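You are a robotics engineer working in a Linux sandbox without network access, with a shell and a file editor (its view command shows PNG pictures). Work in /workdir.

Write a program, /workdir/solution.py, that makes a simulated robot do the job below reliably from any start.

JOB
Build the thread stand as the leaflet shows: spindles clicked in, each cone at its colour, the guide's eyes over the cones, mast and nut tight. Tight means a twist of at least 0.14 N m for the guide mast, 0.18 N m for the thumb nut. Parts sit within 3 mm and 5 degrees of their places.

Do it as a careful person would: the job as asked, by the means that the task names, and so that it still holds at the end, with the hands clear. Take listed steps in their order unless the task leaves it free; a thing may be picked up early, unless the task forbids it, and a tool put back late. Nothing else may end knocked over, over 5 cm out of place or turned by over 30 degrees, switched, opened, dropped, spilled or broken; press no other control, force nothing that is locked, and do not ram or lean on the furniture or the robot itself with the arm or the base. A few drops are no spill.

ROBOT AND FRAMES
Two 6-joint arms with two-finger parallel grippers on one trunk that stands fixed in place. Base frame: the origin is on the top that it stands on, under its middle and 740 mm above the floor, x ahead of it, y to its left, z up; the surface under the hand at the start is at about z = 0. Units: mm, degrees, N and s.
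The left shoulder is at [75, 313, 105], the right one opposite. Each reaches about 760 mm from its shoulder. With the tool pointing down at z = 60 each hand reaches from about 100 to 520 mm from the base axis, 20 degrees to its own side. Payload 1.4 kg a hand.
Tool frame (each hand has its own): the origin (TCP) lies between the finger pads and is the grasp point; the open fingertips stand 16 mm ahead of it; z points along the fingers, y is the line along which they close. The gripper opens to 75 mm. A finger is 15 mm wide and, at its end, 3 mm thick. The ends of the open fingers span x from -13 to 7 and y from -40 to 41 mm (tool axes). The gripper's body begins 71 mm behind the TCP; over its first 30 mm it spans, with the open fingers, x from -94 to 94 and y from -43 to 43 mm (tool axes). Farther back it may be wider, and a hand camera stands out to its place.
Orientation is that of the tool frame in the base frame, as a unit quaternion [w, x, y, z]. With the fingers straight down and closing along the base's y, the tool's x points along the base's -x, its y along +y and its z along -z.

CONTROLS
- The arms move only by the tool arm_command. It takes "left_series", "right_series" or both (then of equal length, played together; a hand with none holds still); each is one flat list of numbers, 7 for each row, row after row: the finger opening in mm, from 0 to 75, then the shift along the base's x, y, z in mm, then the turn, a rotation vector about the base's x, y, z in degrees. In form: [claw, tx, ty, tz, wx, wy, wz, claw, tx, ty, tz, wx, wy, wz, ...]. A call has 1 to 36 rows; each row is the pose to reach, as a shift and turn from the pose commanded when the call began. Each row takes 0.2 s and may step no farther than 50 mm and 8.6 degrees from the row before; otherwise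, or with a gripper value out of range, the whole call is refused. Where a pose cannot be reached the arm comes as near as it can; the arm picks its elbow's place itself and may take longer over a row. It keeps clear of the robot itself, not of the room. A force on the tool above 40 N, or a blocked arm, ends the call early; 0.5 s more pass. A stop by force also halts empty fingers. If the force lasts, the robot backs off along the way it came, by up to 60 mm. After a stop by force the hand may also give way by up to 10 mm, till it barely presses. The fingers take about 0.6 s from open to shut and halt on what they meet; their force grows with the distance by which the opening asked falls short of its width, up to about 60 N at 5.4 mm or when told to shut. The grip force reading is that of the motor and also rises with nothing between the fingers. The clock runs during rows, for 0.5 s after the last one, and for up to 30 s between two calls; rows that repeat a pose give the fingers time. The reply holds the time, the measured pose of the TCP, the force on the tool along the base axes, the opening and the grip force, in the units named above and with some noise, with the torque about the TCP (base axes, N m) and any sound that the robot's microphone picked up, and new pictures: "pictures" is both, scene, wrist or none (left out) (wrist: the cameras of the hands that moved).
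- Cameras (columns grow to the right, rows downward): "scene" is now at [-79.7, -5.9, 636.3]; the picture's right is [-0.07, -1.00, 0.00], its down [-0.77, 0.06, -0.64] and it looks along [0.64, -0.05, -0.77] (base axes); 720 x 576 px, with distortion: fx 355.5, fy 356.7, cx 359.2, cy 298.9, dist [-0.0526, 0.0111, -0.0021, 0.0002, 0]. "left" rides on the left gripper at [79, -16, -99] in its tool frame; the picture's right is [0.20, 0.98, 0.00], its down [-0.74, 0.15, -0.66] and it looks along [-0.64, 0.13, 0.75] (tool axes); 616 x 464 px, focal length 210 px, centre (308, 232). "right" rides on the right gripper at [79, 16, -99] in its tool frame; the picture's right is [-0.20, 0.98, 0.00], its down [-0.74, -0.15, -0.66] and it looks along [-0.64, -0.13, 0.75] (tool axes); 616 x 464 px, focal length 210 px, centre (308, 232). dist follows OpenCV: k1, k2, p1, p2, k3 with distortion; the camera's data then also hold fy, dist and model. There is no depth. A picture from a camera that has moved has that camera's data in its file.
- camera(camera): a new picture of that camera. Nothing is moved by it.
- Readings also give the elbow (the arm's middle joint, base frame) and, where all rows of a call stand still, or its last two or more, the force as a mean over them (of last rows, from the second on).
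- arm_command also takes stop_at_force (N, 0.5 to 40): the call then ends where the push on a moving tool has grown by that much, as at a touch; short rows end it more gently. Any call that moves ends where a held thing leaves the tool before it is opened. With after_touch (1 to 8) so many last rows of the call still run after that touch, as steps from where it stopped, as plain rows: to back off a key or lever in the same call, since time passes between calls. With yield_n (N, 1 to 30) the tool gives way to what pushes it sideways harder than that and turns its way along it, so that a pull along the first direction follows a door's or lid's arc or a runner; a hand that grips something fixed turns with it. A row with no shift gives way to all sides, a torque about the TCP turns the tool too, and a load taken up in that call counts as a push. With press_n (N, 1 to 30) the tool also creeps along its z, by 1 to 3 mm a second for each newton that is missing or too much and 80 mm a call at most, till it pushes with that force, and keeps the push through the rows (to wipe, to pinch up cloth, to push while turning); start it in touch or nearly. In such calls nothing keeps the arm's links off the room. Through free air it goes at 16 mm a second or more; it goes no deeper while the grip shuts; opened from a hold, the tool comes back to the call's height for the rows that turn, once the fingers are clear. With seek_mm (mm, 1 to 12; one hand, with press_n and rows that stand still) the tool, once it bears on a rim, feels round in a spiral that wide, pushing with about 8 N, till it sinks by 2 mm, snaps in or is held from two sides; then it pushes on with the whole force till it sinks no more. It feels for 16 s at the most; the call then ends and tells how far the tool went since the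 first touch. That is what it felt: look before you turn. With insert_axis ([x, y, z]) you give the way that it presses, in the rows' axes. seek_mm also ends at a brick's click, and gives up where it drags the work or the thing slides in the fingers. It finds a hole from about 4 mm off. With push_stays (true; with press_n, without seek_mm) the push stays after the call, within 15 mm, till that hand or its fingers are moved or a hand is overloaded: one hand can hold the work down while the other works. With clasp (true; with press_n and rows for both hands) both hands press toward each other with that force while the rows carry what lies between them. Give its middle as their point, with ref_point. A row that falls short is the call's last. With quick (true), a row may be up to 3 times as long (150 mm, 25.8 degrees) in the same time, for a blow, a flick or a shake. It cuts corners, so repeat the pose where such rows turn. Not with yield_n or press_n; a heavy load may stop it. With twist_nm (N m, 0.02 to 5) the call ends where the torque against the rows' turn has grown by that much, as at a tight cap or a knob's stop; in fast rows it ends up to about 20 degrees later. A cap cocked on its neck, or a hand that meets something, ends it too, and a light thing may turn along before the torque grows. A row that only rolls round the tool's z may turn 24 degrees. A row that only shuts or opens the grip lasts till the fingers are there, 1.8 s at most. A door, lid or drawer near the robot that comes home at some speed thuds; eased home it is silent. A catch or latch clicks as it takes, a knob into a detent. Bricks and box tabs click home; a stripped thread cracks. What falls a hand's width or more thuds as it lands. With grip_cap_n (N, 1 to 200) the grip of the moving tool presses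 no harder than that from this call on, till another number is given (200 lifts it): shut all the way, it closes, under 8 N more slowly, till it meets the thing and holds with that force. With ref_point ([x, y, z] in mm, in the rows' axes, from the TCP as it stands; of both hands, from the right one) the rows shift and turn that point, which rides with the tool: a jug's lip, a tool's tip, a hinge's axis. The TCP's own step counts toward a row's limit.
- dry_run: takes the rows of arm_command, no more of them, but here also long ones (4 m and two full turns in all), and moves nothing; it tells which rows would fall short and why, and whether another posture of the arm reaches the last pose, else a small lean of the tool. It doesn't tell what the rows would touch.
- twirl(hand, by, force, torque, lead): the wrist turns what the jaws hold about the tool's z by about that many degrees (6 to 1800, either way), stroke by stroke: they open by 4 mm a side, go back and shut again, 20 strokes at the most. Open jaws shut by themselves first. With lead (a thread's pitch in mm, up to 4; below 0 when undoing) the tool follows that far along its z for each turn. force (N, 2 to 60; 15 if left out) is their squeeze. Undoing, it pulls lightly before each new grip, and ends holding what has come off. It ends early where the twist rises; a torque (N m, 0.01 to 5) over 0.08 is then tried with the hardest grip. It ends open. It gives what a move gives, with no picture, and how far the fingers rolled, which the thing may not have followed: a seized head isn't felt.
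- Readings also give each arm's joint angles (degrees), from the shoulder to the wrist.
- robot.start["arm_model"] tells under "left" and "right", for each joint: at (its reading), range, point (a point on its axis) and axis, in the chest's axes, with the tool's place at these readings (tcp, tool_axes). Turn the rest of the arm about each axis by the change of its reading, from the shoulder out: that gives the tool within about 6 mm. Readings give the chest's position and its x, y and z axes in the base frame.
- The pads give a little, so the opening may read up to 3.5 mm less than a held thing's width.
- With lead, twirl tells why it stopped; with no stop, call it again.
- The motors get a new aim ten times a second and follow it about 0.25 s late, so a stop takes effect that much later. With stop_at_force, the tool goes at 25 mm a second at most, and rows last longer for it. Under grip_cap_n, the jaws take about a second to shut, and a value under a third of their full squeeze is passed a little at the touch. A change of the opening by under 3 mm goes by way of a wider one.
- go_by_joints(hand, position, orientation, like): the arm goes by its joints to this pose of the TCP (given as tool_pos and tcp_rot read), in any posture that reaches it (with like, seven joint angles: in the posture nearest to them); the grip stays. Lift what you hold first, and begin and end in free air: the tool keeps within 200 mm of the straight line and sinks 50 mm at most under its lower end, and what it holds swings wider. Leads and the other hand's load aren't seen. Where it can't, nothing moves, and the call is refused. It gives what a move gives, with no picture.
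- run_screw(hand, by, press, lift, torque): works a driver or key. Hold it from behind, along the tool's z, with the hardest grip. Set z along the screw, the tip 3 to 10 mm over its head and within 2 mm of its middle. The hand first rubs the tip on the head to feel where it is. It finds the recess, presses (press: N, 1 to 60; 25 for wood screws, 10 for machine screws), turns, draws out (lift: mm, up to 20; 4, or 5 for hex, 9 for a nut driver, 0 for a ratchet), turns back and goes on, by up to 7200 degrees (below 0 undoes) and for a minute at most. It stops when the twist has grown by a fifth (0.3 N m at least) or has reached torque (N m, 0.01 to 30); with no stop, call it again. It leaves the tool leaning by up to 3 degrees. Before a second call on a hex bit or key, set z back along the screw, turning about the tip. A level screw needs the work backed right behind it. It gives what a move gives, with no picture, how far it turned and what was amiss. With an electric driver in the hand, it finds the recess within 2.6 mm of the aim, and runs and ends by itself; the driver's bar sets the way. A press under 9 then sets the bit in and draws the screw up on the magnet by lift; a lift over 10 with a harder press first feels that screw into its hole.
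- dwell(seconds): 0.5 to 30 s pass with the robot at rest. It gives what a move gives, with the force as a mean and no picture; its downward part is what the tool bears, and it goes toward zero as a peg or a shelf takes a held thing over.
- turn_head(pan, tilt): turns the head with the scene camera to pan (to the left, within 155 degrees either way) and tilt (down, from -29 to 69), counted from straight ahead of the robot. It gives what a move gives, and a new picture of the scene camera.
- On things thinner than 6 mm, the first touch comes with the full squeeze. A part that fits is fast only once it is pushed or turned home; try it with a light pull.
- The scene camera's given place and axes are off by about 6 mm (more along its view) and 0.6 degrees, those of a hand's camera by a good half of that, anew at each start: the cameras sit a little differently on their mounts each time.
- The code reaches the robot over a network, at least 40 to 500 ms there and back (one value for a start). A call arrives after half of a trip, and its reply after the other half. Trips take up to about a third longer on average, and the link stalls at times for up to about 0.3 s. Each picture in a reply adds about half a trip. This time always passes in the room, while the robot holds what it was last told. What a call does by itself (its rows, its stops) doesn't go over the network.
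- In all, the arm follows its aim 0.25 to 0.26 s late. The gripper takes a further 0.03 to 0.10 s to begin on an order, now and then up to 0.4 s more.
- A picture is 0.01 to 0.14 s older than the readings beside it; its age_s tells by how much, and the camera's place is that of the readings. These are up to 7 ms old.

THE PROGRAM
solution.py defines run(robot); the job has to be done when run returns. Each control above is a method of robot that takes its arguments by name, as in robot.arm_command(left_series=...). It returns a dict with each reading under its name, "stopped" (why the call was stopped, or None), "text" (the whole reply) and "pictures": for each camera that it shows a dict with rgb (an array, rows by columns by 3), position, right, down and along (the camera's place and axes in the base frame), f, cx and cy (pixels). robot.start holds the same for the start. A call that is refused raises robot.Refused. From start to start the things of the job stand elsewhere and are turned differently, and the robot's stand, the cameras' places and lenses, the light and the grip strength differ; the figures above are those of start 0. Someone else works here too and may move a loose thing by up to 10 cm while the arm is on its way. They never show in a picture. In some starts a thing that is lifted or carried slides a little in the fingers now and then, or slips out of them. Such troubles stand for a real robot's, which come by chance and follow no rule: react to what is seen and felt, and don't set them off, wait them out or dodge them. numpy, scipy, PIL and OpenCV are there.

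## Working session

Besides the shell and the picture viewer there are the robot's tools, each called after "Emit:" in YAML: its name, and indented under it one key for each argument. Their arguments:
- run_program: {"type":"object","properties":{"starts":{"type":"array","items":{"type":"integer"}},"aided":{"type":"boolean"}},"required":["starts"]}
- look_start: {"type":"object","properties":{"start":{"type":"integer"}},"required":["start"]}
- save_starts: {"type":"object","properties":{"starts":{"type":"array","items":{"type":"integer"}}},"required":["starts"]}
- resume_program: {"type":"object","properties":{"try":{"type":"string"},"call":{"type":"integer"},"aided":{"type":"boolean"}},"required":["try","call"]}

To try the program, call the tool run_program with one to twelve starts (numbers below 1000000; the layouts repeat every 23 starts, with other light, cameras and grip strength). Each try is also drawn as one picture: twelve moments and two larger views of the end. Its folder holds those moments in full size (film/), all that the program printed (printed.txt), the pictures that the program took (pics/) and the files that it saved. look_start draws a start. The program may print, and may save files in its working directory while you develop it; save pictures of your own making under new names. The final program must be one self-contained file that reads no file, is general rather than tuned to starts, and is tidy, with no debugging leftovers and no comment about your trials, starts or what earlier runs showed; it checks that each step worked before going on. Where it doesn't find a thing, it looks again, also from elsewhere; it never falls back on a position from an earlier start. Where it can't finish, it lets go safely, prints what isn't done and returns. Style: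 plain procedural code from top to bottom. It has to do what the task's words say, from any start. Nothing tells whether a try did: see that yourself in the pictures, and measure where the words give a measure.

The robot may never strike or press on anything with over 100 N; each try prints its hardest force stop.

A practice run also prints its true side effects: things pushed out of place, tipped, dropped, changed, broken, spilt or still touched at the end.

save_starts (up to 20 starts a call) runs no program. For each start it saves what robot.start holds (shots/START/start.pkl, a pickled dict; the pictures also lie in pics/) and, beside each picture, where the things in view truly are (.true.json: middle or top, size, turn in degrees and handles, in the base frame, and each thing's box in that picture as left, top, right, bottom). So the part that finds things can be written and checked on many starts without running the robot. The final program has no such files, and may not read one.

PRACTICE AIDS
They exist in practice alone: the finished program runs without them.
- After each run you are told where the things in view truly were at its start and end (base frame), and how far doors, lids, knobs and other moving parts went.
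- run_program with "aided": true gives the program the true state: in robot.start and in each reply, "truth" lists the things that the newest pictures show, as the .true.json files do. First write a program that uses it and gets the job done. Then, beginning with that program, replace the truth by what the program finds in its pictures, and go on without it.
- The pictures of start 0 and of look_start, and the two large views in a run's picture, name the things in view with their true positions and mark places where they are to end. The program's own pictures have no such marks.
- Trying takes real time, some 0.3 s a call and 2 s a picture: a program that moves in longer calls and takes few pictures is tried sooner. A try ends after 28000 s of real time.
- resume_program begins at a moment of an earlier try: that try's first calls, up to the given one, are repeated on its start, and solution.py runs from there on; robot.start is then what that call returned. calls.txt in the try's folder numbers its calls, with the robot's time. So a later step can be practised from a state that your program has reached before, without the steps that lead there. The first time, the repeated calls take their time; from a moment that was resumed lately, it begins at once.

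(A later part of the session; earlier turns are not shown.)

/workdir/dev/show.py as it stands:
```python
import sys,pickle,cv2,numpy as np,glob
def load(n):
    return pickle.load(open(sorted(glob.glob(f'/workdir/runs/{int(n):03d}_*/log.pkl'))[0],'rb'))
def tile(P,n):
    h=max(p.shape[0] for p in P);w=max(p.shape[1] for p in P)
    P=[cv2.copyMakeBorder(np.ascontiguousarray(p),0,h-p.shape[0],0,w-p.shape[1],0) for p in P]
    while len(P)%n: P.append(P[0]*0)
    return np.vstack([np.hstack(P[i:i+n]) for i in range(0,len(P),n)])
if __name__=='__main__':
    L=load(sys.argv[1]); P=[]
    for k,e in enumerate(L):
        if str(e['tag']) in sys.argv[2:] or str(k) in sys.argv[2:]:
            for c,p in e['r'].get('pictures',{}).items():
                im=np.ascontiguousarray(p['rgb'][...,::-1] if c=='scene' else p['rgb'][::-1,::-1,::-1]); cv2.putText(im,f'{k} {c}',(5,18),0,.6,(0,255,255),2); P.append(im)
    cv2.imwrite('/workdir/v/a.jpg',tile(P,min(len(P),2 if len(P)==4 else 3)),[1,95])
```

```bash
cd /workdir; cat src/p6*.py src/p7*.py
```

```text
# ------------------------------------------------------------------ looking

def snap(camera):
    return make_view(camera, act("camera", camera=camera)["pictures"][camera])


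def looseness(name):
    """The modes in which a part may have slid or been nudged since the last look."""
    kind, holder, (place, axes) = PARTS[name]["kind"], PARTS[name]["holder"], own_pose(name)
    if holder in SIDE:
        swing, roll = 0.5 if kind == "spindle" and name not in LOST else 5, 4 if kind == "guide" else 0.5
        return np.c_[about(8 * UP - place, np.r_[0.7, 0.2, 0.7, np.array([roll, swing, roll]) * DEG]),
                     np.r_[4 * UP @ tool_pose(holder)[1], 0, 0, 0]]
    if holder:
        return about(PIN * UP, pose_spread(0, 0, 3 * (holder == "rack"), 4 * (kind == "guide")))
    return about(axes @ MIDDLE[kind], pose_spread(5, 0, 0, 4))


def note_slide(view, name):
    """A held part may have slid far down in the fingers while its flanks look the same, so each height is tried."""
    part, pose, others, drops = PARTS[name], part_pose(name), standing_frusta(name), np.arange(-10, 40, 2.5)
    root = about(tool_pose(part["holder"])[0] - pose[0], pose_spread(0.7, 1, 1, 1))
    fits = [fine_fit(view, part["kind"], raised(pose, -drop), others, root, np.zeros(6)) for drop in drops]
    merits = np.array([fit["snug"] + fit["score"] - 0.008 * norm(fit["guess"]) ** 2 if fit and fit["share"] > 0.25 else 0
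                       for fit in fits])
    if merits.max() > max(merits[abs(drops) < 3].max() + 0.13, 0.9):
        dbg("  SLIDE", name, drops[merits.argmax()], merits.max(), merits[abs(drops) < 3].max())
        down = -UP @ tool_pose(part["holder"])[1]
        part["pose"] = part["pose"][0] + drops[merits.argmax()] * down, part["pose"][1]
        doubt(name, np.r_[2 * down, 0, 0, 0][:, None])


def look(camera, *first, reach=np.inf):
    """Takes a picture and fits the named parts, then the others within reach. Returns the view with what it showed."""
    view = snap(camera)
    eye = camera_pose(view)[0]
    others = sorted((name for name in PARTS if name not in racked()), key=lambda name: (
        name != "plate", PARTS[name]["kind"] in ("spindle", "mast", "rack"), norm(part_pose(name)[0] - eye)))
    view["seen"] = {}
    if held_by(camera) in first:
        note_slide(view, held_by(camera))
    for name in [*first, *others]:
        if name not in view["seen"] and (name in first or norm(part_pose(name)[0] - eye) < reach):
            view["seen"][name] = measure(view, name, loose=looseness(name) * (name in first))
    dbg("  look", camera, " ".join(f"{n}:{'?YN'[[None, True, False].index(s)]}" + ("(" + view.get("fits", {}).get(n, "") + ")") * (n in first or s is False) for n, s in view["seen"].items() if s is not None or n in first))
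    return view


def bearing(hand, place):
    return np.arctan2(place[1] - SHOULDER[hand][1], place[0] - SHOULDER[hand][0])


def tool_axes(yaw, tilt):
    """The tool pointing down, tilted toward the yaw's direction, with its fingers closing level."""
    return rot_z(yaw) @ rot_y(np.pi - tilt)


def viewpoint(hand, spot, aside, tilt, nearest, margin=35):
    """Joint angles from which the hand's camera sees a spot, from as near as there is room; None if there are none."""
    room, axes = room_for(hand), tool_axes(bearing(hand, spot) + aside, tilt)
    for distance in range(nearest, 480, 25):
        joints = joints_for(hand, (spot - axes @ [55 - 0.26 * distance, 0, distance], axes))
        joints = np.clip(joints, JOINT_LOW + 4 * DEG, JOINT_HIGH - 4 * DEG)
        palm = forward(hand, joints)[0] - forward(hand, joints)[1] @ TOOL - SHOULDER[hand]
        if room(joints) > margin and abs(joints[0]) < 100 * DEG and palm @ rot_z(joints[0])[:, 0] > 70:
            return joints
    return None


def survey():
    """Parks the arms and looks over the table until the plate and all parts are found."""
    for hand in SIDE:
        park(hand)
    for pan in (5, 30, -20, 5):
        if pan != ROBOT["pan"]:
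            act("turn_head", pan=pan, tilt=55)
            ROBOT["pan"] = pan
        view = look("scene")
        if view["seen"].get("plate") or find_plate(view):
            if "leaflet" not in BOXES:
                find_leaflet(view)
            find_missing(view, missing())
            if not missing() and pan == 5:
                return
    if "plate" not in PARTS:
        raise Trouble("the base plate is not in sight")


def glance():
    """Sees whether the loose parts are still where they were."""
    view = snap("scene")
    gone = [name for name, part in PARTS.items() if not part["holder"] and measure(view, name, 0.35, learn=False) is False]
    dbg("  glance", gone)
    find_missing(view, gone)


def look_at(spot, aside, nearest, *first):
    """Looks at a spot with the nearer hand's camera, or else with the other's. Returns the view, or None."""
    for hand in sorted(SIDE, key=lambda hand: abs(norm(spot - SHOULDER[hand]) - 330)):
        park(OTHER[hand])
        ARMS[hand]["grip"] = 75.0
        for tilt in (15, 35):
            joints = viewpoint(hand, spot, aside * DEG, tilt * DEG, nearest, 20 + nearest / 10)
            if joints is not None:
                travel(hand, joints)
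                return look(hand, *first, reach=2 * nearest + 150)
    return None


def examine(name):
    """Looks at a part that has turned up again from the three sides that show it best, to tell for sure how it lies."""
    kind, others, options, views = PARTS[name]["kind"], standing_frusta(name), [], []
    spot, skin = middle_of(kind, part_pose(name)), placed(part_pose(name), SKIN[kind])[:, :3]
    for hand in SIDE:
        park(hand)
        ARMS[hand]["grip"] = 75.0
    for hand, aside, tilt in itertools.product(SIDE, range(-80, 81, 40), (15, 40)):
        joints = viewpoint(hand, spot, aside * DEG, tilt * DEG, 50, 25)
        if joints is not None:
            eye = chain(pose_at(hand, joints), MOUNT[hand])[0]
            options.append([blocked(eye, skin, others, 0).mean() + norm(eye - spot) / 500, hand, joints, (eye - spot) / norm(eye - spot)])
    for _ in options[:3]:
        _, hand, joints, side = min(options, key=lambda option: option[0])
        for option in options:
            option[0] += 0.6 * np.exp(-norm(option[3] - side) ** 2 / 0.3)
        park(OTHER[hand])
        travel(hand, joints)
        views.append(look(hand, reach=400))
    forget(name)
    if views:
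        locate(name, views, 70)
    if name in PARTS:
        PARTS[name]["unsure"] = False
    else:
        EMPTY_SPOTS.append(spot)


def seek(names):
    """Looks with the hands' cameras till these parts are found: where they were last known, and then all over the table."""
    spots = [part_pose(name)[0] if name in PARTS else LOST[name] for name in names if name in PARTS or name in LOST]
    spots += [np.array([x, y, 0.0]) for x, y in ((210, 300), (130, 490), (130, 110), (520, 330), (130, -110), (210, -300),
                                                 (130, -490), (520, 50), (330, 580), (520, -250), (330, -520))]
    for spot in spots:
        view = look_at(spot, 0, 130) if set(names) & set(missing()) else None
        if view:
            find_missing(view, missing())
    SOUGHT_IN_VAIN.extend(set(names) & set(missing()))


def calibrate(hand):
    """Looks at the known parts from several postures, which tells the arm's and the camera's errors."""
    places = np.array([part_pose(name)[0] for name in PARTS])
    own = places[np.argsort(norm(places - SHOULDER[hand] - [300, 0, 0], axis=1))[:6]].mean(0)
    plate = part_pose("plate")[0]
    park(OTHER[hand])
    for spot, aside, tilt, nearest in ((plate, 0, 40, 330), (plate, 50, 35, 260), (own, 55, 30, 220),
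                                       (own, -55, 30, 170), (own, 0, 15, 120), (plate, -55, 25, 120), (plate, 10, 10, 90)):
        joints = viewpoint(hand, spot, aside * SIDE[hand] * DEG, tilt * DEG, nearest, 30 + nearest / 8)
        if joints is not None:
            travel(hand, joints)
            view = look(hand, "plate", reach=600)
            if any(view["seen"].values()):
                find_missing(view, [name for name in missing() if name not in PARTS])


# ------------------------------------------------------------------ choosing how to hold a part

# For each kind: the (height, width) at which the fingers can hold it, the usual one first; how deep they reach
# past its axis; how far they rise with it; and the tool's handiest tilt in degrees.
GRIPS = {
    "mast": dict(holds=[(155, 28), (110, 14), (60, 14)], depth=4, rise=60, tilt=45),
    "spindle": dict(holds=[(84, 12), (55, 12), (26, 12)], depth=6, rise=50, tilt=25),
    "pad": dict(holds=[(8, 56)], depth=0, rise=35, tilt=30),
    "adapter": dict(holds=[(9, 35), (25, 30)], depth=0, rise=50, tilt=30),
    "guide": dict(holds=[(10, 31.5)], depth=1, rise=35, tilt=35),
    "nut": dict(holds=[(18, 30)], depth=2, rise=40, tilt=45),
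    **{colour: dict(holds=[(80, 44), (45, 49)], depth=4, rise=55, tilt=35) for colour in COLOURS},
}
RELEASE_LEANS_DEG = {"mast": [0, 91], "spindle": [90, 60], "pad": [0], "adapter": [0, 99, 120], "guide": [0, 55],
                     "nut": [0, 90, 102], **{colour: [0, 94.5] for colour in COLOURS}}
SPINS = np.arange(0, 360, 15) * DEG
QUARTERS = np.arange(4) * np.pi / 2
NO_PLAN = dict(cost=np.inf)


def spun(pose, angle):
    return pose[0], pose[1] @ rot_z(angle)


def fallen(name):
    return lean(part_pose(name)) > 30 * DEG


def grips_for(kind, all_round=False):
    """Poses of the tool in the frame of a part that it grips, each with what speaks against it.

    For a part that has fallen over they go all round it, at all its holds, and there are shallower ones.
    """
    usual, found = GRIPS[kind], []
    for rank, (height, _) in enumerate(usual["holds"] if all_round else usual["holds"][:1]):
        for tilt in range(-180, 180, 10 if rank else 5) if all_round else range(-40, 81, 10):
            for depth in {usual["depth"], 0} if all_round and kind in ("spindle", "nut") else [usual["depth"]]:
                for spin in (-15, 0, 15) if kind == "guide" else [0]:
                    axes = tool_axes(spin * DEG, tilt * DEG)
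                    grip = height * UP - axes @ [1.5 - 0.7 * depth, 0, 11.5 - depth], axes
                    against = min(((tilt - usual["tilt"]) / 30) ** 2, 5) + 0.3 * (usual["depth"] - depth) + 15 * rank
                    if gaps_to(placed(grip, BODY_BALLS), (FRUSTA[kind], []))[:-1].min() > 4:
                        found.append((grip, against))
    return found


def hold_of(kind, grip):
    """The height and width of a part where a grip holds it."""
    height = (grip[0] + 9 * grip[1][:, 2])[2]
    return min(GRIPS[kind]["holds"], key=lambda hold: abs(hold[0] - height))


def opening_for(kind, grip, spare):
    return min(hold_of(kind, grip)[1] + spare, 75)


def stance_cost(hand, pose, opening, rise, world, leeway=0.0):
    """How awkward and tight a tool pose is, with the way straight up from it; infinite where it won't do even with some leeway.

    A pose at which a grip has failed before costs more.
    """
    palm = pose[0] - pose[1] @ TOOL - SHOULDER[hand]
    if norm(palm[:2]) < 60 or joint_margin(inverse(hand, pose)) < -8 * DEG:
        return np.inf
    stops = [joints_for(hand, raised(pose, height)) for height in (rise, 0)]
    margin = min(map(joint_margin, stops))
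    if margin < (1.5 - 0.5 * leeway) * DEG or abs(stops[1][0]) > 115 * DEG:
        return np.inf
    balls = [arm_balls(hand, joints, opening) for joints in np.linspace(*stops, int(rise / 70) + 2)]
    body = gaps_to(np.vstack([group for groups in balls for group in groups[1:4]]), world)
    if body.min() < 4 - leeway:
        return np.inf
    body = np.r_[body, upper_arm_room(balls[-1][0], world), min(self_room(hand, joints, opening) for joints in stops)]
    fingers = gaps_to(np.vstack([groups[4] for groups in balls]), world)
    if min(body.min() - 4, fingers.min() + 2, fingers[:len(world[0])].min() - 0.5) < -leeway:
        return np.inf
    failures = sum(norm(place - pose[0]) < 15 and norm(axes - pose[1]) < 0.5 for place, axes in ARMS[hand]["failed"])
    return (8 * np.exp(-body / 8).sum() + 4 * np.exp(-fingers[:len(world[0])] / 4).sum() + 3 * np.exp(-margin / (6 * DEG))
            + 0.4 * (stops[1][4] ** 2 + stops[1][5] ** 2) + 2 * np.exp((60 - norm(palm[:2])) / 15) + 2 * failures)


def best_spin(hand, pose, grip, spins, opening, rise, world, leeway=0.0, slant=0.15):
    """The cheapest stance at a part in this pose, of those spun round its axis in which the fingers close about level: cost and spin."""
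    tools = [(chain(spun(pose, spin), grip), spin) for spin in spins]
    return min([(stance_cost(hand, tool, opening, rise, world, leeway) + 10 * abs(tool[1][2, 1]), spin) for tool, spin in tools
                if abs(tool[1][2, 1]) < slant and tool[1][2, 2] < 0.1], default=(np.inf, 0.0))


def seat_on(base, place, entry=0.0, stop=0.0, axes=np.eye(3)):
    """A place on the plate or, with None, the table. A part meets its pin or hole at the height entry and is let go at stop."""
    return dict(base=base, pose=(np.array(place, float), axes), entry=entry, stop=stop, fast=False)


def seat_pose(seat, height=0.0, spin=0.0):
    return raised(spun(chain(frame_of(seat["base"]), seat["pose"]), spin), height)


def place_cost(hand, kind, grip, seat, world, leeway=0.0):
    """The cost of setting a part that is so gripped on a seat, and the spin that the part is to have there."""
    return best_spin(hand, seat_pose(seat, seat["stop"]), grip, QUARTERS if kind == "guide" and seat["base"] else SPINS,
                     opening_for(kind, grip, 14), max(seat["entry"] - seat["stop"] + 15, GRIPS[kind]["rise"] - 10), world, leeway)


def endings(kind, seat, grips, world):
    """For each hand and grip, the plan to set a part that is already so held on a seat."""
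    return [dict(hand=hand, grip=grip, seat=seat,
                 cost=against * (1 if seat["base"] else 0.2) + place_cost(hand, kind, grip, seat, world)[0])
            for hand in SIDE for grip, against in grips]


def best_pick(name, pose, plans, world, best=NO_PLAN, cramped=False):
    """The cheapest of these plans once the part's being picked up at a pose is counted in, if it beats the best so far.

    Where it may be cramped, the fingers may also open less and close aslant.
    """
    kind = PARTS[name]["kind"]
    for spare, against in ((22, 0), (10, 5))[:1 + cramped]:
        for plan in sorted(plans, key=lambda plan: plan["cost"]):
            if plan["cost"] + against < best["cost"]:
                opening = opening_for(kind, plan["grip"], spare)
                cost, spin = best_spin(plan["hand"], pose, plan["grip"], QUARTERS if kind == "guide" else SPINS,
                                       opening, GRIPS[kind]["rise"], world, slant=0.6 if cramped else 0.15)
                if plan["cost"] + cost + against < best["cost"]:
                    best = dict(plan, name=name, cost=plan["cost"] + cost + against, opening=opening,
                                grip=chain((np.zeros(3), rot_z(spin)), plan["grip"]))
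    return best


def stopovers(name, leans_deg, *near):
    """Seats at some roomy spots on the table, well apart, the nearest to these points first."""
    kind, world = PARTS[name]["kind"], surroundings(name)
    size = max(norm(SKIN[kind][:, :2], axis=1).max(), MIDDLE[kind][2] * any(leans_deg))
    grid, spots = np.mgrid[130:480:20, -440:560:20, 0:1].reshape(3, -1).T.astype(float), []
    room = np.array([gaps_to(np.r_[place + 5 * UP, size][None], world)[:-1].min() for place in grid])
    reach = np.min([norm((grid - SHOULDER[hand])[:, :2], axis=1) for hand in SIDE], 0)
    rank = sum(norm(grid - point, axis=1) for point in near) + 8 * np.maximum(70 - room, 0) + 3 * np.maximum(250 - reach, 0)
    for index in np.argsort(rank):
        if room[index] > 22 and all(norm(grid[index] - spot) > 100 for spot in spots):
            spots.append(grid[index])
    poses = [standing_on(kind, spot, rot_z(yaw * DEG) @ rot_y(lean_deg * DEG)) for lean_deg in leans_deg
             for spot in spots[:4 if lean_deg else 7] for yaw in range(0, 360, 60 if lean_deg else 360)]
    return [seat_on(None, place, axes=axes) for place, axes in poses]


def relay(name, seat, grips, world, best):
    """The first move of the cheapest way to a seat by up to three stopovers, if that beats the best plan so far."""
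    kind, pose = PARTS[name]["kind"], part_pose(name)
    leans_deg = RELEASE_LEANS_DEG[kind][:None if fallen(name) or kind == "spindle" else 1]
    stops, onward = stopovers(name, leans_deg, pose[0], seat_pose(seat)[0]), endings(kind, seat, grips, world)
    for count in range(3):
        if best["cost"] < 9 + 10 * count:
            break
        plans = onward
        for stop in stops:
            rest = resting(kind, stop["pose"])
            cost = best_pick(name, rest, plans, world, best)["cost"] + 4 + 10 * abs(lean(rest) - lean(stop["pose"]))
            if cost < best["cost"]:
                stop["endings"] = stop.get("endings") or endings(kind, stop, grips, world)
                onward = [dict(new, cost=new["cost"] + cost) if new["cost"] + cost < old["cost"] else old
                          for old, new in zip(onward, stop["endings"])]
        best = best_pick(name, pose, onward, world, best, name in LOST)
    return best


def next_move(names, seat, *ignored):
    """The plan for one of these like parts: straight to the seat, or first to a handier place or posture on the table."""
    kind, best = PARTS[names[0]]["kind"], NO_PLAN
    grips = grips_for(kind, any(map(fallen, names)))
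    plans = endings(kind, seat, grips, surroundings(*names[:len(names) == 1], *ignored))
    for name in names:
        best = best_pick(name, part_pose(name), plans, surroundings(name, *ignored), best, name in LOST)
    for count, name in enumerate(names):
        if best["cost"] > 9 + 6 * count:
            best = relay(name, seat, grips_for(kind, fallen(name) or kind == "spindle"), surroundings(name, *ignored), best)
    return best


def clearing_move(name, seat):
    """The plan to move aside a loose part that keeps the hands from this one."""
    loose = [other for other, part in PARTS.items() if part["kind"] in GRIPS and not part["holder"] and other != name]
    wish = next_move([name], seat, *loose)

    def hindrance(other, pose):
        return stance_cost(wish["hand"], chain(part_pose(name), wish["grip"]), wish["opening"], 50,
                           (np.vstack([frusta_at(PARTS[other]["kind"], pose), POSTS]), []))
    if loose and wish is not NO_PLAN:
        other = max(loose, key=lambda other: hindrance(other, part_pose(other)))
        for stop in sorted(stopovers(other, RESTING_LEANS_DEG[PARTS[other]["kind"]][:1], part_pose(other)[0]),
                           key=lambda stop: np.round(hindrance(other, stop["pose"]), 1)):
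            plan = next_move([other], stop)
            if plan is not NO_PLAN:
                return plan
    return NO_PLAN


def hardest_first(seats):
    """Orders pairs of kind and seat so that the ones which their neighbours would hinder most come first."""
    frusta, boxes = surroundings()

    def cost(kind, seat):
        world = np.vstack([frusta_at(other, seat_pose(place)) for other, place in seats if place is not seat] + [frusta]), boxes
        return min(plan["cost"] for plan in endings(kind, seat, grips_for(kind), world))
    return sorted(seats, key=lambda pair: -cost(*pair)) if len(seats) > 1 else seats
```

```bash
cd /workdir; cat src/p8*.py
```

```text
# ------------------------------------------------------------------ picking up

def miss_of(pose, goal):
    """The shift and turn from a pose to a goal."""
    return np.r_[goal[0] - pose[0], turn_vector(goal[1] @ pose[1].T)]


def height_over(name, seat):
    return (part_pose(name)[0] - seat_pose(seat)[0])[2]


def off_axis(name, seat):
    return norm((part_pose(name)[0] - seat_pose(seat)[0])[:2])


def aligned(name, seat, height):
    """The pose at a height over a seat that a part reaches with the least spin."""
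    spin = heading(seat_pose(seat)[1].T @ part_pose(name)[1])
    return seat_pose(seat, height, spin - wrap(spin, np.pi / 2) * (name == "guide" and seat["base"] == "plate"))


def settle(hand, pose_of, goal, spread, tries=7):
    """Nudges the arm until a pose that rides with the tool is within a spread of its goal. Returns the distance left."""
    allowed = np.diag(1 / spread)
    for count in range(tries):
        miss = miss_of(pose_of(), goal)
        dbg("   miss", miss[:3], miss[3:] / DEG)
        if norm(allowed @ miss) < 1 + 0.2 * max(count - 2, 0):
            break
        nudge(hand, pose_of()[0], miss, allowed)
    return norm(pose_of()[0] - goal[0])


def shift(hand, goal, speed, learn=True):
    follow(hand, straight(hand, goal, speed), learn)


def confirm(hand, name, reach, *also):
    """Looks whether a part is still where it was, and searches the same picture for those that are not."""
    holder, view = PARTS[name]["holder"], look(hand, *also, name, reach=reach)
    absent = [other for other, seen in view["seen"].items() if seen is False]
    gone = holder != "plate" and PARTS[name]["misses"] > (2 if holder == "rack" else 0)
    if gone:
        forget(name)
    find_missing(view, absent)
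    if gone:
        EMPTY_SPOTS.append(LOST[name])
    if gone or set(also) & set(absent):
        raise Trouble(f"the {PART_KINDS[name]} is not where it was")


def grip_on(hand, name):
    return chain(invert(part_pose(name)), tool_pose(hand))


def shut_on(hand, name, force=200):
    set_grip(hand, 0, force)
    ARMS[hand]["width"] = ARMS[hand]["gap"] + 1.5
    if abs(ARMS[hand]["width"] - hold_of(PART_KINDS[name], grip_on(hand, name))[1]) > 5:
        if PARTS[name]["holder"] != "plate":
            forget(name)
        raise Trouble(f"the fingers missed the {PART_KINDS[name]}")


def note_grasp(hand, name):
    """The part now rides with the hand, and the shut fingers have centred it between them."""
    height = hold_of(PART_KINDS[name], grip_on(hand, name))[0]

    def pinched():
        return chain(own_pose(name), (height * UP, np.eye(3)))
    hand_over(name, hand)
    doubt(name, about(pinched()[0] - own_pose(name)[0], np.r_[0.7, 2.5, 0.7, np.array([2, 1.2, 2]) * DEG]))
    rates, (place, axes) = sensitivity(pinched, [name]), pinched()
    rows = np.array([rates[1], np.cross(axes[:, 2], [0, 1, 0]) @ rates[3:]])
    information = np.diag(1 / np.array([0.3, 0.4 * DEG]) ** 2)
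    fuse(rows, information, -information @ [place[1], axes[1, 2]])
    PARTS[name]["misses"] = 0


def grasp(plan):
    """Goes to a part, makes sure that it is there, and shuts the fingers on it."""
    hand, name = plan["hand"], plan["name"]
    kind, arm, rise = PARTS[name]["kind"], ARMS[hand], GRIPS[PARTS[name]["kind"]]["rise"]

    def aim(height=0.0):
        return raised(chain(part_pose(name), plan["grip"]), height)
    arm["failed"].append(aim())
    park(OTHER[hand])
    arm["grip"] = plan["opening"]
    travel(hand, joints_for(hand, aim(rise)))
    confirm(hand, name, 280, *filter(None, [PARTS[name]["holder"]]))
    if stance_cost(hand, aim(), arm["grip"], 0, surroundings(name), 4) == np.inf:
        raise Trouble(f"something is in the way to the {kind}")
    if norm(miss_of(tool_pose(hand), aim())[:2]) > 8:
        shift(hand, aim(rise - 10), 0.3)
    shift(hand, aim(3), 0.3)
    confirm(hand, name, 0)
    if settle(hand, lambda: tool_pose(hand), aim(), pose_spread(1.2, 1.2, 1.5, 4)) > 5:
        raise Trouble(f"the fingers don't get to the {kind}")
    shut_on(hand, name)
    dbg("gap", arm["gap"], miss_of(tool_pose(hand), aim())[:3])
    arm["failed"].pop()
    note_grasp(hand, name)


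def check_hold(hand, *also):
    """Makes sure that the part is still in the fingers, and sees how it lies there. Returns the view."""
    name = held_by(hand)
    before = own_pose(name)  # dbg
    if ARMS[hand]["gap"] + 1.5 < 0.7 * ARMS[hand]["width"]:
        raise Trouble(f"the {PART_KINDS[name]} has slipped")
    view = look(hand, name, *also, reach=0)
    if not view["seen"][name]:
        measure(view, name, 0.55, 3.5 * looseness(name))
    dbg("  held", ARMS[hand]["gap"], PARTS[name]["misses"], miss_of(before, own_pose(name)) / np.r_[1, 1, 1, DEG, DEG, DEG])
    if PARTS[name]["misses"] > 2:
        raise Trouble(f"the {PART_KINDS[name]} has shifted in the fingers")
    if view["seen"].get("plate") is False:
        raise Trouble("the base plate is not where it was")
    return view


def draw_out(hand, name):
    """Draws a gripped spindle straight out of its hole, and makes sure that the rack stays behind."""
    hole, rack = seat_on("rack", RACK_HOLES[name] - PIN * UP), part_pose("rack")
    dbg("  draw", lean(part_pose(name)) / DEG, miss_of(part_pose(name), aligned(name, hole, 0))[:3])
    if lean(part_pose(name)) > 1.2 * DEG:
        settle(hand, lambda: part_pose(name), aligned(name, hole, 1), pose_spread(1.2, 3, 0.9, 10), 3)
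    start = tool_pose(hand)
    shift(hand, raised(start, 26), 0.15)
    view = check_hold(hand)
    if measure(view, "rack") is False:
        measure(view, "rack", 0.7, about(rack[1] @ RACK_HOLES[name], pose_spread(3, 15, 4, 2)))
    dbg("  rack", view["fits"].get("rack") if "fits" in view else None)
    PARTS["rack"]["misses"] = 0
    dbg("  drawn", height_over(name, hole), miss_of(rack, part_pose("rack")) / np.r_[1, 1, 1, DEG, DEG, DEG], PARTS["rack"]["misses"])
    if height_over(name, hole) < PIN and seat_pose(hole, PIN)[0][2] > RACK_TOP + 8:
        shift(hand, start, 0.15)
        hand_over(name, "rack")
        note_found("rack", rack, [])
        raise Trouble("the rack came up with the spindle")


def pick(plan):
    hand, name = plan["hand"], plan["name"]
    from_rack = name in racked()
    grasp(plan)
    if from_rack:
        draw_out(hand, name)
    else:
        shift(hand, raised(tool_pose(hand), GRIPS[PARTS[name]["kind"]]["rise"]), 0.3)
        check_hold(hand)


# ------------------------------------------------------------------ setting down

PLAY = {"mast": 1.4, "spindle": 1.5, "pad": 1.6, "adapter": 1.6, "guide": 1.0, "nut": 1.2, **{colour: 3.5 for colour in COLOURS}}
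AIMS = np.vstack([np.zeros(3), 1.4 * SAMPLES[:300, :3] * [1, 1, 0], -1.4 * SAMPLES[:300, :3] * [1, 1, 0]])


def clicked():
    return "snap" in ROBOT["heard"] or "click" in ROBOT["heard"]


def carrying(hand, goal):
    """The tool's pose that brings the held part to a pose."""
    return chain(goal, invert(own_pose(held_by(hand))))


def occupant(kind, seat):
    """The part of this kind that is already on the seat's pin or in its hole, if any."""
    for name, part in PARTS.items():
        started = part["holder"] in SIDE and height_over(name, seat) < seat["entry"] - 2.5
        if part["kind"] == kind and off_axis(name, seat) < 12 and (started or part["holder"] == "plate"):
            return name
    return None


def bring_over(hand, name, seat):
    """Carries the held part over its seat. Returns the spin that it is to have there."""
    cost, spin = place_cost(hand, PARTS[name]["kind"], invert(own_pose(name)), seat, surroundings(name), 3)
    if cost == np.inf:
        raise Trouble(f"the {PARTS[name]['kind']} is held so that it can't be set in place")
    travel(hand, joints_for(hand, carrying(hand, seat_pose(seat, seat["entry"] + 15, spin))))
    return spin


def mouth_of(seat, spin, stack):
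    """The pose in which a part meets its hole, or the tip of the pin that stands among the parts of this stack."""
    place, axes = seat_pose(seat, seat["entry"], spin)
    for foot, pin in (part_pose(name) for name in stack if PARTS[name]["kind"] in ("mast", "spindle")):
        place = foot + pin[:, 2] * (place - foot)[2]
    return place, axes


def try_entry(hand, name, goal, stack):
    """Pushes the held part gently down from a pose at the mouth of its seat, and tells whether it has gone in."""
    enough, play = 3.7 if name == "nut" else 5.2, PLAY[PART_KINDS[name]]
    for push in (8, 11) if name == "mast" else (8, 11, 14):
        shift(hand, carrying(hand, raised(goal, -push)), 0.08, learn=False)
        miss = miss_of(part_pose(name), goal)
        dbg("  lowered", -miss[:3], ARMS[hand]["force"])
        if miss[2] > enough:
            check_hold(hand, "plate", *stack)
            miss = miss_of(part_pose(name), goal)
            dbg("  seen at", -miss[:3], lean(part_pose(name)) / DEG)
            if miss[2] > enough - 0.8 and norm(miss[:2]) < 3.5 + play:
                return True
        if miss[2] < (3 if norm(miss[:2]) > 1 + play else 1.5):
            break
    return False


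def insert(hand, name, seat):
    """Brings the held part to its seat and starts it in the hole or on the pin.

    Each time that it stays on the rim, that spot becomes unlikely, and the likeliest one left is tried,
    allowing for how the arm drifts on its way down.
    """
    kind, spin, odds, drift = PARTS[name]["kind"], bring_over(hand, name, seat), np.ones(len(AIMS)), np.zeros(3)
    spread = (pose_spread(0.6, 2.5, 1.5, 1.5) if kind == "guide" else pose_spread(2.2, 6, 4, 20) if kind in COLOURS else
              pose_spread(0.9, 3, 2, 10) if kind in ("pad", "adapter") else pose_spread(0.6, 2.5, 1, 10))
    stack = [other for other, part in PARTS.items() if part["holder"] == "plate" and off_axis(other, seat) < 10]
    check_hold(hand, "plate", *stack)
    for attempt in range(12):
        chances = np.exp(-(norm(AIMS - AIMS[:, None], axis=2) / PLAY[kind]) ** 2) @ odds
        aim = AIMS[np.argmax(chances) if attempt else 0] - drift, np.eye(3)
        shift(hand, carrying(hand, raised(chain(aim, mouth_of(seat, spin, stack)), 4)), 0.2)
        check_hold(hand, "plate", *stack)
        goal = chain(aim, mouth_of(seat, spin, stack))
        dbg("  aim", aim[0][:2], (mouth_of(seat, spin, stack)[0] - seat_pose(seat)[0])[:2])
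        settle(hand, lambda: part_pose(name), raised(goal, 3), spread)
        if try_entry(hand, name, goal, stack) or (kind == "spindle" and clicked()):
            return
        tried = (part_pose(name)[0] - mouth_of(seat, spin, stack)[0]) * [1, 1, 0]
        odds *= 1 - 0.8 * np.exp(-(norm(AIMS - tried, axis=1) / PLAY[kind]) ** 4)
        drift += 0.6 * (np.clip(tried - aim[0], -2.5, 2.5) - drift)
    shift(hand, raised(tool_pose(hand), 15), 0.2)
    raise Trouble(f"the {kind} does not go on")


def withdraw(hand, height):
    joints = ARMS[hand]["joints"]
    follow(hand, paced(hand, [lifted(hand, joints, part) for part in np.linspace(0, height, 6)], 0.4))


def let_go(hand, kind):
    """Opens the fingers and draws them up, clear of a part of this kind."""
    set_grip(hand, max(min(ARMS[hand]["width"] + 18, 75), ARMS[hand]["grip"]))
    withdraw(hand, GRIPS[kind]["rise"])


def set_down(hand, name, seat):
    """Sets the held part on the table."""
    kind = PARTS[name]["kind"]
    bring_over(hand, name, seat)
    look(hand, name, reach=0)
    shift(hand, carrying(hand, aligned(name, seat, 5)), 0.2)
    settle(hand, lambda: part_pose(name), aligned(name, seat, 5), pose_spread(5, 2, 1.5, 10))
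    shift(hand, carrying(hand, aligned(name, seat, -3)), 0.08, learn=False)
    set_part(name, kind, resting(kind, part_pose(name)), pose_spread(4, 0.1, 0.1, 3), pivot=MIDDLE[kind][2])
    let_go(hand, kind)
    confirm(hand, name, 220)


# ------------------------------------------------------------------ fastening

FIRM_TWIST = 0.42


def press(hand, point, force):
    """Presses straight down at a point for a moment."""
    joints = ARMS[hand]["joints"]
    way = np.linalg.solve(jacobian(hand, joints, point), np.r_[-UP, 0, 0, 0])
    rest, push = joints + leads(hand, joints, way), pushing(hand, joints, point, -force * UP)
    play(hand, [rest + share * push for share in (0.2, 0.4, 0.6, 0.8, 1, 1)])
    dbg("  press", force, ARMS[hand]["force"], miss_of(pose_at(hand, joints), tool_pose(hand))[:3])
    relax(hand)


def click_in(hand, name, seat):
    """Presses a spindle, harder and harder, until it is heard to click."""
    shift(hand, carrying(hand, aligned(name, seat, 0)), 0.08, learn=False)
    for force in (6, 9, 13, 18):
        press(hand, part_pose(name)[0], force)
        if clicked():
            seat["fast"] = True
            hand_over(name, "plate")
            let_go(hand, "spindle")
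            return
        check_hold(hand, "plate")
        if height_over(name, seat) > PIN - 4:
            break
    raise Trouble("the spindle does not click in")


def slide_on(hand, name, seat):
    """Takes a part down its pin, as far as there is room for the hand, and lets it go well centred."""
    shift(hand, carrying(hand, aligned(name, seat, max(seat["stop"] - 2, 3))), 0.17, learn=False)
    if not seat["stop"]:
        check_hold(hand, "plate")
        spread = pose_spread(1.5, 1.5, 2, 0.6) if name == "guide" else pose_spread(0.9, 1.5, 1.5, 10)
        settle(hand, lambda: part_pose(name), aligned(name, seat, 2), spread, 5)
    dbg("  down", miss_of(seat_pose(seat, seat["stop"]), part_pose(name))[:3], ARMS[hand]["force"])
    hand_over(name, "plate")
    let_go(hand, PARTS[name]["kind"])


def twist(hand, point, torque):
    """Twists the gripped part steadily clockwise for a moment. Returns the twist with which it resists."""
    joints = ARMS[hand]["joints"]
    way = np.linalg.solve(jacobian(hand, joints, point), np.r_[0, 0, 0, -UP])
    rest, push = joints + leads(hand, joints, way), pushing(hand, joints, point, 0 * UP, -torque * UP)
    play(hand, [rest + 0.8 * push] + [rest + push] * 3)
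    dbg("  twist", torque, ARMS[hand]["torque"], ARMS[hand]["force"], miss_of(pose_at(hand, joints), tool_pose(hand))[5] / DEG, ARMS[hand]["gap"])
    return ARMS[hand]["torque"][2]


def screw_on(hand, name, seat):
    """Turns a part down its thread, stroke by stroke, until it stands firm against a twist well above the one asked for."""
    kind = PARTS[name]["kind"]
    shift(hand, carrying(hand, aligned(name, seat, max(height_over(name, seat) - 6, 0))), 0.08, learn=False)
    head = GRIPS[kind]["holds"][0]
    if lean(tool_pose(hand)) < 115 * DEG or hold_of(kind, grip_on(hand, name)) != head:
        raise Trouble(f"the {kind} needs another grip to be screwed")
    grip, middle = invert(own_pose(name)), bearing(hand, seat_pose(seat)[0])
    grip = chain((np.zeros(3), rot_z(np.arctan2(grip[1][0, 1], grip[1][1, 1]))), grip)
    set_part(name, kind, raised(seat["pose"], height_over(name, seat)), pose_spread(0.2, 1.5, 0.2, 0), "plate")

    def joints_at(angle):
        return joints_for(hand, chain((part_pose(name)[0], rot_z(angle)), grip))

    def angle_now():
        across = tool_pose(hand)[1][:, 1]
        return middle + wrap(np.arctan2(-across[0], across[1]) - middle)

    def arc(end, speed):
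        return paced(hand, [joints_at(angle) for angle in np.linspace(angle_now(), end, 30)], speed)

    def end_of_arc(step):
        angle, world = middle, surroundings(name)
        while abs(angle - middle) < 80 * DEG and joint_margin(joints_at(angle + step)) > 5 * DEG and stance_cost(
                hand, pose_at(hand, joints_at(angle + step)), head[1] + 24, 0, world) < 9:
            angle += step
        return angle

    def tighten():
        set_grip(hand, 0)
        felt = [twist(hand, part_pose(name)[0], 0.5)]
        while felt[-1] < FIRM_TWIST and angle_now() > last and len(felt) < 25 and (len(felt) < 3 or np.mean(felt[-3:]) > 0.14):
            felt.append(twist(hand, part_pose(name)[0], 0.7))
        relax(hand)
        return felt[-1] >= FIRM_TWIST or (len(felt) == 25 and np.mean(felt[-10:]) > 0.75 * FIRM_TWIST)
    first, last, stops = end_of_arc(2 * DEG), end_of_arc(-2 * DEG), 0
    dbg("screw", height_over(name, seat), first / DEG, last / DEG)
    for stroke in range(45):
        shut_on(hand, name, 30)
        place, path = part_pose(name)[0], arc(last, 0.6 if height_over(name, seat) < 1.8 else 0.9)
        commands = [command + pushing(hand, joints, place, -2 * UP) for command, joints in zip(led(hand, path), path)]
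        stopped = play(hand, commands + [commands[-1], path[-1] + ARMS[hand]["ease"]], twist_nm=0.25)["stopped"]
        dbg("  stroke", stroke, ARMS[hand]["torque"], miss_of(seat_pose(seat), chain(tool_pose(hand), invert(grip)))[:3], ARMS[hand]["gap"])
        stops = stops + 1 if stopped else 0
        tight = stopped and tighten()
        set_grip(hand, head[1] + 18)
        doubt(name, about(0 * UP, pose_spread(0, 0.7, 0, 0)))
        if stopped or stroke % 2 == 0:
            look(hand, *(["mast", "guide"] if kind == "nut" else []), name, "plate", reach=0)
            dbg("  height", height_over(name, seat), wrap(heading(own_pose("guide")[1]), np.pi / 2) / DEG if kind == "nut" else "")
        if tight and height_over(name, seat) < 2:
            seat["fast"] = True
            withdraw(hand, GRIPS[kind]["rise"])
            return
        if stops > 5:
            raise Trouble(f"the {kind} jams before it is down")
        follow(hand, arc(first, 1))
    raise Trouble(f"the {kind} does not get tight")


def sits_well(name, seat, limit):
    """Whether a part on the plate is within so many millimetres of its place, and the guide's eyes as well."""
    place, axes = own_pose(name)
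    miss, askew = place - seat["pose"][0], abs(wrap(heading(axes), np.pi / 2)) * norm(HOLES[0]) * (name == "guide")
    return max(norm(miss[:2]), abs(miss[2]) - 0.7, askew) < limit and lean((place, axes)) < 3.5 * DEG


def inspect(name, seat, hand=None):
    """Sees how a part sits that was let go on its pin or in its hole, and from other sides too where in doubt."""
    kind, seen = PART_KINDS[name], False
    spread = (pose_spread(0.2, 2, 0.4, 0) if kind in ("mast", "spindle", "nut") else
              pose_spread(2 if kind in COLOURS else 0.6, 3, 1, 3))
    set_part(name, kind, spun(seat["pose"], heading(own_pose(name)[1]) if name in PARTS else 0), spread, "plate")
    for aside in (0, 40, -40):
        view = (look(hand, "plate", name, reach=220) if hand and not aside else
                look_at(middle_of(kind, seat_pose(seat)), aside, 70, "plate", name))
        if view and (view["seen"][name] or measure(view, name, 0.6, about(0 * UP, pose_spread(1, seat["entry"] / 3, 4, 12)))):
            seen = True
        dbg("PLACED", name, seen, own_pose(name)[0] - seat["pose"][0], lean(own_pose(name)) / DEG, wrap(heading(own_pose(name)[1]), np.pi / 2) / DEG)
        if seen and sits_well(name, seat, 1.8):
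            return
    if not seen and not seat["fast"] and (PARTS[name]["misses"] or not hand):
        forget(name)
```

```bash
cd /workdir; cat src/p9*.py; cat dev/head.py dev/wrap.py dev/lib.py dev/f2.py dev/ed.py
```

```text
# ------------------------------------------------------------------ the job

STEPS = ("mast", "spindles", "felt pads", "adapters", "cones", "guide", "thumb nut")


def available(kind):
    """The parts of a kind that are at hand, after a search for any that are missing and a close look at any in doubt."""
    names = [name for name in PART_KINDS if PART_KINDS[name] == kind and PARTS.get(name, {}).get("holder") != "plate"]
    for _ in range(4):
        wanted = set(names + ["rack"] * (kind == "spindle")) & set(missing())
        if wanted or PARTS["plate"]["misses"]:
            survey()
            seek(sorted(wanted))
        unsure = [name for name, part in PARTS.items() if part["unsure"]]
        for name in unsure:
            examine(name)
        if all(name in PARTS for name in unsure):
            break
    return [name for name in names if name in PARTS and not {name, PARTS[name]["holder"]} & set(missing())]


def fetch(kind, seat):
    """Gets a part of this kind into a hand so that it can be set on the seat, if need be by way of handier places."""
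    glance()
    for _ in range(6):
        names, plan = available(kind), NO_PLAN
        strays = [name for name in names if name in LOST or fallen(name)]
        for choice in (strays, [name for name in names if name not in strays]):
            if choice and plan is NO_PLAN:
                plan = next_move(choice, seat)
        if names and plan is NO_PLAN:
            plan = clearing_move(names[0], seat)
        if plan is NO_PLAN:
            raise Trouble(f"there is no way to get hold of the {kind}" if names else f"no {kind} is to be found")
        dbg("PLAN", plan["name"], plan["hand"], plan["cost"], np.arctan2(-plan["grip"][1][2, 0], -plan["grip"][1][2, 2]) / DEG, part_pose(plan["name"])[0], plan["seat"]["pose"][0])
        pick(plan)
        if plan["seat"] is seat:
            return
        set_down(plan["hand"], plan["name"], plan["seat"])
    raise Trouble(f"the {kind} can't be brought to its place")


def regrasp(name, seat):
    """Takes hold again of a part that is on its seat's pin or in its hole."""
    kind, world = PARTS[name]["kind"], surroundings(name)
    plan = best_pick(name, part_pose(name), endings(kind, dict(seat, entry=0), grips_for(kind), world), world)
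    if plan is NO_PLAN:
        raise Trouble(f"there is no way to get hold of the {kind} again")
    dbg("REGRASP", name, plan["hand"], plan["cost"])
    grasp(plan)


def put_aside(hand, name):
    """Sets the held part down nearby, in the first posture that the grip on it allows."""
    kind, grip, world = PARTS[name]["kind"], invert(own_pose(name)), surroundings(name)
    for lean_deg in RELEASE_LEANS_DEG[kind] + [lean(part_pose(name)) / DEG]:
        for stop in stopovers(name, [lean_deg], part_pose(name)[0]):
            if place_cost(hand, kind, grip, stop, world)[0] < 20:
                return set_down(hand, name, stop)
    raise Trouble(f"there is no place to set the {kind} down")


def free_hands(kind, seat, keep=False):
    """Lets go of all after a step has gone wrong; only with keep, a part that is still well held stays in its hand."""
    for hand, arm in ARMS.items():
        name = held_by(hand)
        if name:
            set_grip(hand, 0)
        if name and name == occupant(kind, seat):
            hand_over(name, "plate")
        elif name and arm["gap"] < 4:
            forget(name)
            snap(hand), snap("scene")  # dbg
        elif name and not keep:
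            put_aside(hand, name)
        if not held_by(hand) and not parked(hand):
            let_go(hand, kind)


def recover(kind, seat, keep):
    """Frees the hands and looks where everything is. A part that was lost at its seat may have dropped into place."""
    free_hands(kind, seat, keep)
    if not any(map(held_by, SIDE)):
        glance()
        name = occupant(kind, seat) or next((name for name, spot in LOST.items() if name not in PARTS and PART_KINDS[name] == kind
                                             and norm((spot - seat_pose(seat)[0])[:2]) < 30), None)
        if name and not PARTS["plate"]["misses"]:
            inspect(name, seat)
        survey()


def install(kind, seat, fasten):
    """Puts a part of this kind in its place unless one sits well there, and tries again after anything that goes wrong."""
    troubles = []
    for attempt in range(12):
        keep_state(f"{kind} {seat['pose'][0]}")
        try:
            if attempt - 1 in troubles:
                recover(kind, seat, keep=len(troubles) % 2)
            name = occupant(kind, seat)
            if name and (seat["fast"] or fasten is slide_on) and sits_well(name, seat, min(2 + 0.15 * attempt, 3)):
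                return
            if name:
                regrasp(name, seat)
            elif not any(map(held_by, SIDE)):
                fetch(kind, seat)
                ROBOT["heard"] = ""
            hand = next(filter(held_by, SIDE))
            if not name:
                name = held_by(hand)
                insert(hand, name, seat)
            fasten(hand, name, seat)
            inspect(name, seat, hand)
        except Trouble as trouble:
            print(f"Trying again, as {trouble}.")
            dbg("TROUBLE", trouble)
            troubles.append(attempt)
    persist(free_hands, kind, seat)
    raise Trouble(f"the {kind} could not be put in its place")


def persist(action, *arguments):
    """Does something, and begins it anew a few times if it goes wrong."""
    for _ in range(3):
        try:
            return action(*arguments)
        except Trouble as trouble:
            print(f"Trying again, as {trouble}.")
            dbg("TROUBLE", trouble)
    return action(*arguments)


def leaflet():
    """For each of STEPS, the kinds of its parts with their seats, and the way to fasten them."""
    return [([("mast", seat_on("plate", 0 * UP, 13))], screw_on),
            ([("spindle", seat_on("plate", hole - PIN * UP, PIN)) for hole in HOLES], click_in),
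            ([("pad", seat_on("plate", hole, 95, 32)) for hole in HOLES], slide_on),
            ([("adapter", seat_on("plate", hole + 10 * UP, 85, 22)) for hole in HOLES], slide_on),
            ([(colour, seat_on("plate", hole + 10 * UP, 85)) for colour, hole in zip(PARTS["plate"]["colours"], HOLES)], slide_on),
            ([("guide", seat_on("plate", 165 * UP, 26))], slide_on),
            ([("nut", seat_on("plate", 181 * UP, 10))], screw_on)]


def run(robot):
    start_belief()
    start_arms(robot)
    undone = list(STEPS)
    try:
        for hand in SIDE:
            persist(park_high, hand)
        persist(survey)
        for hand in SIDE:
            persist(calibrate, hand)
        dbg("missing", missing())
        persist(seek, [name for name in missing() if name not in PARTS])
        for seats, fasten in leaflet():
            for kind, seat in hardest_first(seats) + seats:
                install(kind, seat, fasten)
            print(f"Done: {undone.pop(0)}.")
    except Trouble as trouble:
        print(f"Stopped, as {trouble}. Not done: {', '.join(undone)}.")
    try:
        for hand in SIDE:
            if not held_by(hand):
                persist(park, hand)
    except Trouble as trouble:
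        print(f"An arm is not parked, as {trouble}.")
    look("scene")  # dbg
import os as _os; _os.environ["OMP_NUM_THREADS"]=_os.environ["OPENBLAS_NUM_THREADS"]="1"


# ---- development wrapper (not part of the final program)
import pickle as _pickle, time as _time, os as _os, traceback as _tb, sys as _sys
np.set_printoptions(suppress=True, linewidth=170, precision=2)
cv2.setNumThreads(1)
_LOG = []
_NOTES = []
def dbg(*a):
    line = f"[{len(_LOG) - 1}] " + " ".join(f"{x:.2f}" if isinstance(x, float) else str(x) for x in a)
    _NOTES.append(line)
    if _os.environ.get("ECHO"): print(line)
    elif not _os.environ.get("REPLAY"): open("dbg.txt", "a").write(line + "\n")
_STATE = ("BELIEF", "PARTS", "ARMS", "WOOD", "LOST", "EMPTY_SPOTS", "BOXES", "SOUGHT_IN_VAIN")
_CAP = 6300
_T0 = _time.time()
def keep_state(tag=""):
    dbg("STATE", tag)
    if not _os.environ.get("REPLAY"):
        _pickle.dump({k: globals()[k] for k in _STATE if k in globals()}, open(f"state_{len(_LOG) - 1}.pkl", "wb"))
        _pickle.dump(_LOG, open("log.pkl", "wb"))
def load_state(blob):
    for k, v in _pickle.loads(blob).items():
        globals()[k].clear()
        (globals()[k].extend if isinstance(v, list) else globals()[k].update)(v)
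def _lite(r):
    r = dict(r)
    r["pictures"] = {c: {k: v for k, v in p.items() if k != "rgb"} for c, p in (r.get("pictures") or {}).items()}
    return r
class _Logged:
    def __init__(self, robot):
        self.robot, self.start, self.Refused = robot, robot.start, robot.Refused
        _LOG.append(dict(name="start", args={}, r=_lite(robot.start)))
    def __getattr__(self, name):
        def call(**k):
            t = _time.time()
            if t - _T0 > _CAP and not _os.environ.get("REPLAY"): raise RuntimeError("dev time cap")
            f, who = _sys._getframe(1), []
            while f and f.f_code.co_name != "run": who.append(f.f_code.co_name); f = f.f_back
            e = dict(name=name, args=k, who=who[::-1], cpu=_time.process_time(), cmd={h: a.get("command") for h, a in ARMS.items()}, band={h: np.copy(a.get("band")) for h, a in ARMS.items()})
            try: r = getattr(self.robot, name)(**k)
            except self.Refused as x:
                _LOG.append(dict(e, r=None, refused=str(x))); dbg("REFUSED", name, str(x)[:200]); raise
            _LOG.append(dict(e, r=_lite(r), dt=_time.time() - t))
            if r.get("stopped"): dbg("STOPPED", r["stopped"])
            for line in r["text"].split("\n"):
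                if not line.startswith(("clock", "left_", "right_", "chest", "head pan", "left joints", "right joints", "stop")) and name != "camera" and line.strip(): dbg("TEXT", line[:200])
            return r
        return call
_run = run
def run(robot):
    t = _time.time()
    try: _run(_Logged(robot))
    except Exception:
        dbg(_tb.format_exc()); print(_tb.format_exc()[-600:])
    finally:
        keep_state("end"); print("calls", len(_LOG), "cpu", round(_time.process_time()), "real", round(_time.time() - t))
def resume(robot, path):
    load_state(open(path, "rb").read()); ROBOT["robot"] = robot; note_reply(robot.start)
import os,sys,glob,pickle,json,time
sys.path.insert(0,'/workdir/dev')
from show import tile
for _f in sorted(glob.glob('/workdir/src/p*.py')): exec(compile(open(_f).read(),_f,'exec'))
def dbg(*a):
    if os.environ.get("ECHO"): print(*a)
    NOTES.append(a)
NOTES=[]
np.set_printoptions(suppress=True,linewidth=190,precision=2)
def ortho(view,name,rgb,w=40,z0=-8,z1=None,s=6,draw=True):
    kind=PARTS[name]['kind'];pose=PARTS[name]['fit']['pose'] if PARTS[name].get('fit') else part_pose(name); eye=camera_pose(view)[0]
    z1=z1 or HEIGHT[kind]+8; c=pose[0]+pose[1][:,2]*(z0+z1)/2
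    d=(c-eye)/norm(c-eye); u=np.cross(d,pose[1][:,2]);u/=norm(u); v=np.cross(u,d); hh=max((z1-z0)/2,w*.8)
    a,b=np.meshgrid(np.arange(-w,w,1/s),np.arange(hh,-hh,-1/s))
    im=cv2.remap(np.ascontiguousarray(rgb[...,::-1]),np.float32(pixels_of(view,c+a[...,None]*u+b[...,None]*v)),None,cv2.INTER_CUBIC); im=(255*(im/255)**.7).astype(np.uint8)
    if draw:
      for X in outline(view,kind,pose,standing_frusta(name))[0]:
        r=X-eye; Y=eye+r*((c-eye)@d)/(r@d)-c; cv2.circle(im,(int((Y@u+w)*s+.5),int((hh-Y@v)*s+.5)),1,(255,0,255),-1)
    return im
def overlay(view,rgb,names=None,s=1):
    im=np.ascontiguousarray(rgb[...,::-1]).copy(); im[cv2.Canny(view['hidden'].astype(np.uint8)*255,50,100)>0]=(255,255,0); im=cv2.resize(im,None,fx=s,fy=s,interpolation=cv2.INTER_CUBIC)
    for n in names or PARTS:
        X=outline(view,PARTS[n]['kind'],part_pose(n),standing_frusta(n))[0]
        for u,v in ((pixels_of(view,X)+.5)*s).astype(int): im[v:v+1+(s>1),u:u+1+(s>1)]=(255,0,255)
    return im if view['camera']=='scene' else np.ascontiguousarray(im[::-1,::-1])
def report():
    sd=np.sqrt(np.diag(BELIEF['cov']))
    for h in SIDE:
        sc=np.r_[np.full(18,1/DEG),1,1,1,np.full(3,1/DEG),1,1,1,np.full(3,1/DEG)]; v=value(h)*sc; s=sd[BELIEF['slots'][h]]*sc
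        print(h,'off',v[:6],'flex',v[7:11],'play',v[12:18],'seat',v[18:24],'foot',v[24:],'sd',s[18:21])
    print('scene',value('scene')*np.r_[1,1,1,np.full(3,1/DEG)],'plate',part_pose('plate')[0],heading(part_pose('plate')[1])/DEG)
def load_at(f,i):
    """belief of the last saved state at or before call i"""
    import rp
    d=rp.folder(f); n=max(k for k in (int(x.split('_')[-1][:-4]) for x in glob.glob(d+'/state_*.pkl')) if k<=i); S=pickle.load(open(f'{d}/state_{n}.pkl','rb'))
    start_belief(); EMPTY_SPOTS.clear(); row=S.pop('RACK_HOLES',None)
    for k,v in S.items():
        if k in globals(): globals()[k].clear(); (globals()[k].extend if isinstance(v,list) else globals()[k].update)(v)
    if row is not None:
        for p in PARTS.values(): p['unsure']=False
        (m,ax),_=BOXES.pop('rack'); set_part('rack','rack',(np.r_[m[:2],RACK_TOP],ax),pose_spread(3,.1,.1,2))
        for s in RACK_HOLES:
            if not PARTS[s].get('handled'): set_part(s,'spindle',(RACK_HOLES[s]-PIN*UP,np.eye(3)),pose_spread(.3,.2,.2,0),'rack',PIN)
    global LOG,FILES,AT
    LOG,FILES=rp.pics(d); AT=n
def view_at(i):
    global AT
    for e in LOG[AT+1:i+1]:
        if e['r']: note_reply(e['r'])
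    AT=i; c=next(iter(LOG[i]['r']['pictures'])); rgb=cv2.imread(FILES[i,c])[...,::-1]
    v=make_view(c,dict(LOG[i]['r']['pictures'][c],rgb=rgb)); v['raw']=rgb; return v
def zoom(v,name,size=400,s=2):
    im=overlay(v,v['raw'],[name] if name in PARTS else ['plate'],s); c=pixels_of(v,middle_of(PART_KINDS[name],part_pose(name)) if name in PARTS else LOST[name])*s
    if v['camera']!='scene': c=np.array(im.shape[1::-1])-c
    return cv2.getRectSubPix(im,(size,size),tuple(map(float,np.clip(c,0,im.shape[1::-1]))))
"""lost part search: f2.py RUN:START name idx[+idx]..."""
exec(open('lib.py').read())
name=sys.argv[2]; P=[]
for a in sys.argv[3:]:
    I=list(map(int,a.split('+'))); load_at(sys.argv[1],I[0]); NOTES.clear()
    n=name if name in PARTS or name in LOST else next(k for k,p in PARTS.items() if p['kind']==name and p.get('handled') and not p['holder'])
    if n in PARTS: forget(n)
    V=[]
    for i in I:
        V.append(view_at(i))
        for o in PARTS:
            if o not in racked(): measure(V[-1],o); PARTS[o]['misses']=0
    t=time.time(); locate(n,V); print(a,round(time.time()-t,1),*NOTES[0][2:],part_pose(n)[0].round(1) if n in PARTS else None,[v.get('fits',{}).get(n) for v in V])
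    P+=[zoom(v,n) for v in V]
cv2.imwrite('../v/a.jpg',tile(P,4))
def sub(f,a,b):
    import glob
    f=glob.glob(f'/workdir/src/{f}*')[0] if '/' not in f else f
    s=open(f).read(); assert s.count(a)==1,(f,s.count(a),a); open(f,'w').write(s.replace(a,b))
def setfn(f,name,text):
    import glob,re
    f=glob.glob(f'/workdir/src/{f}*')[0]; s=open(f).read()
    m=re.search(r'^def '+name+r'\(.*?(?=\n\n\n|\Z)',s,re.S|re.M); assert m,name
    open(f,'w').write(s[:m.start()]+text.strip('\n')+s[m.end():] if text else s[:m.start()]+s[m.end()+3:])
```

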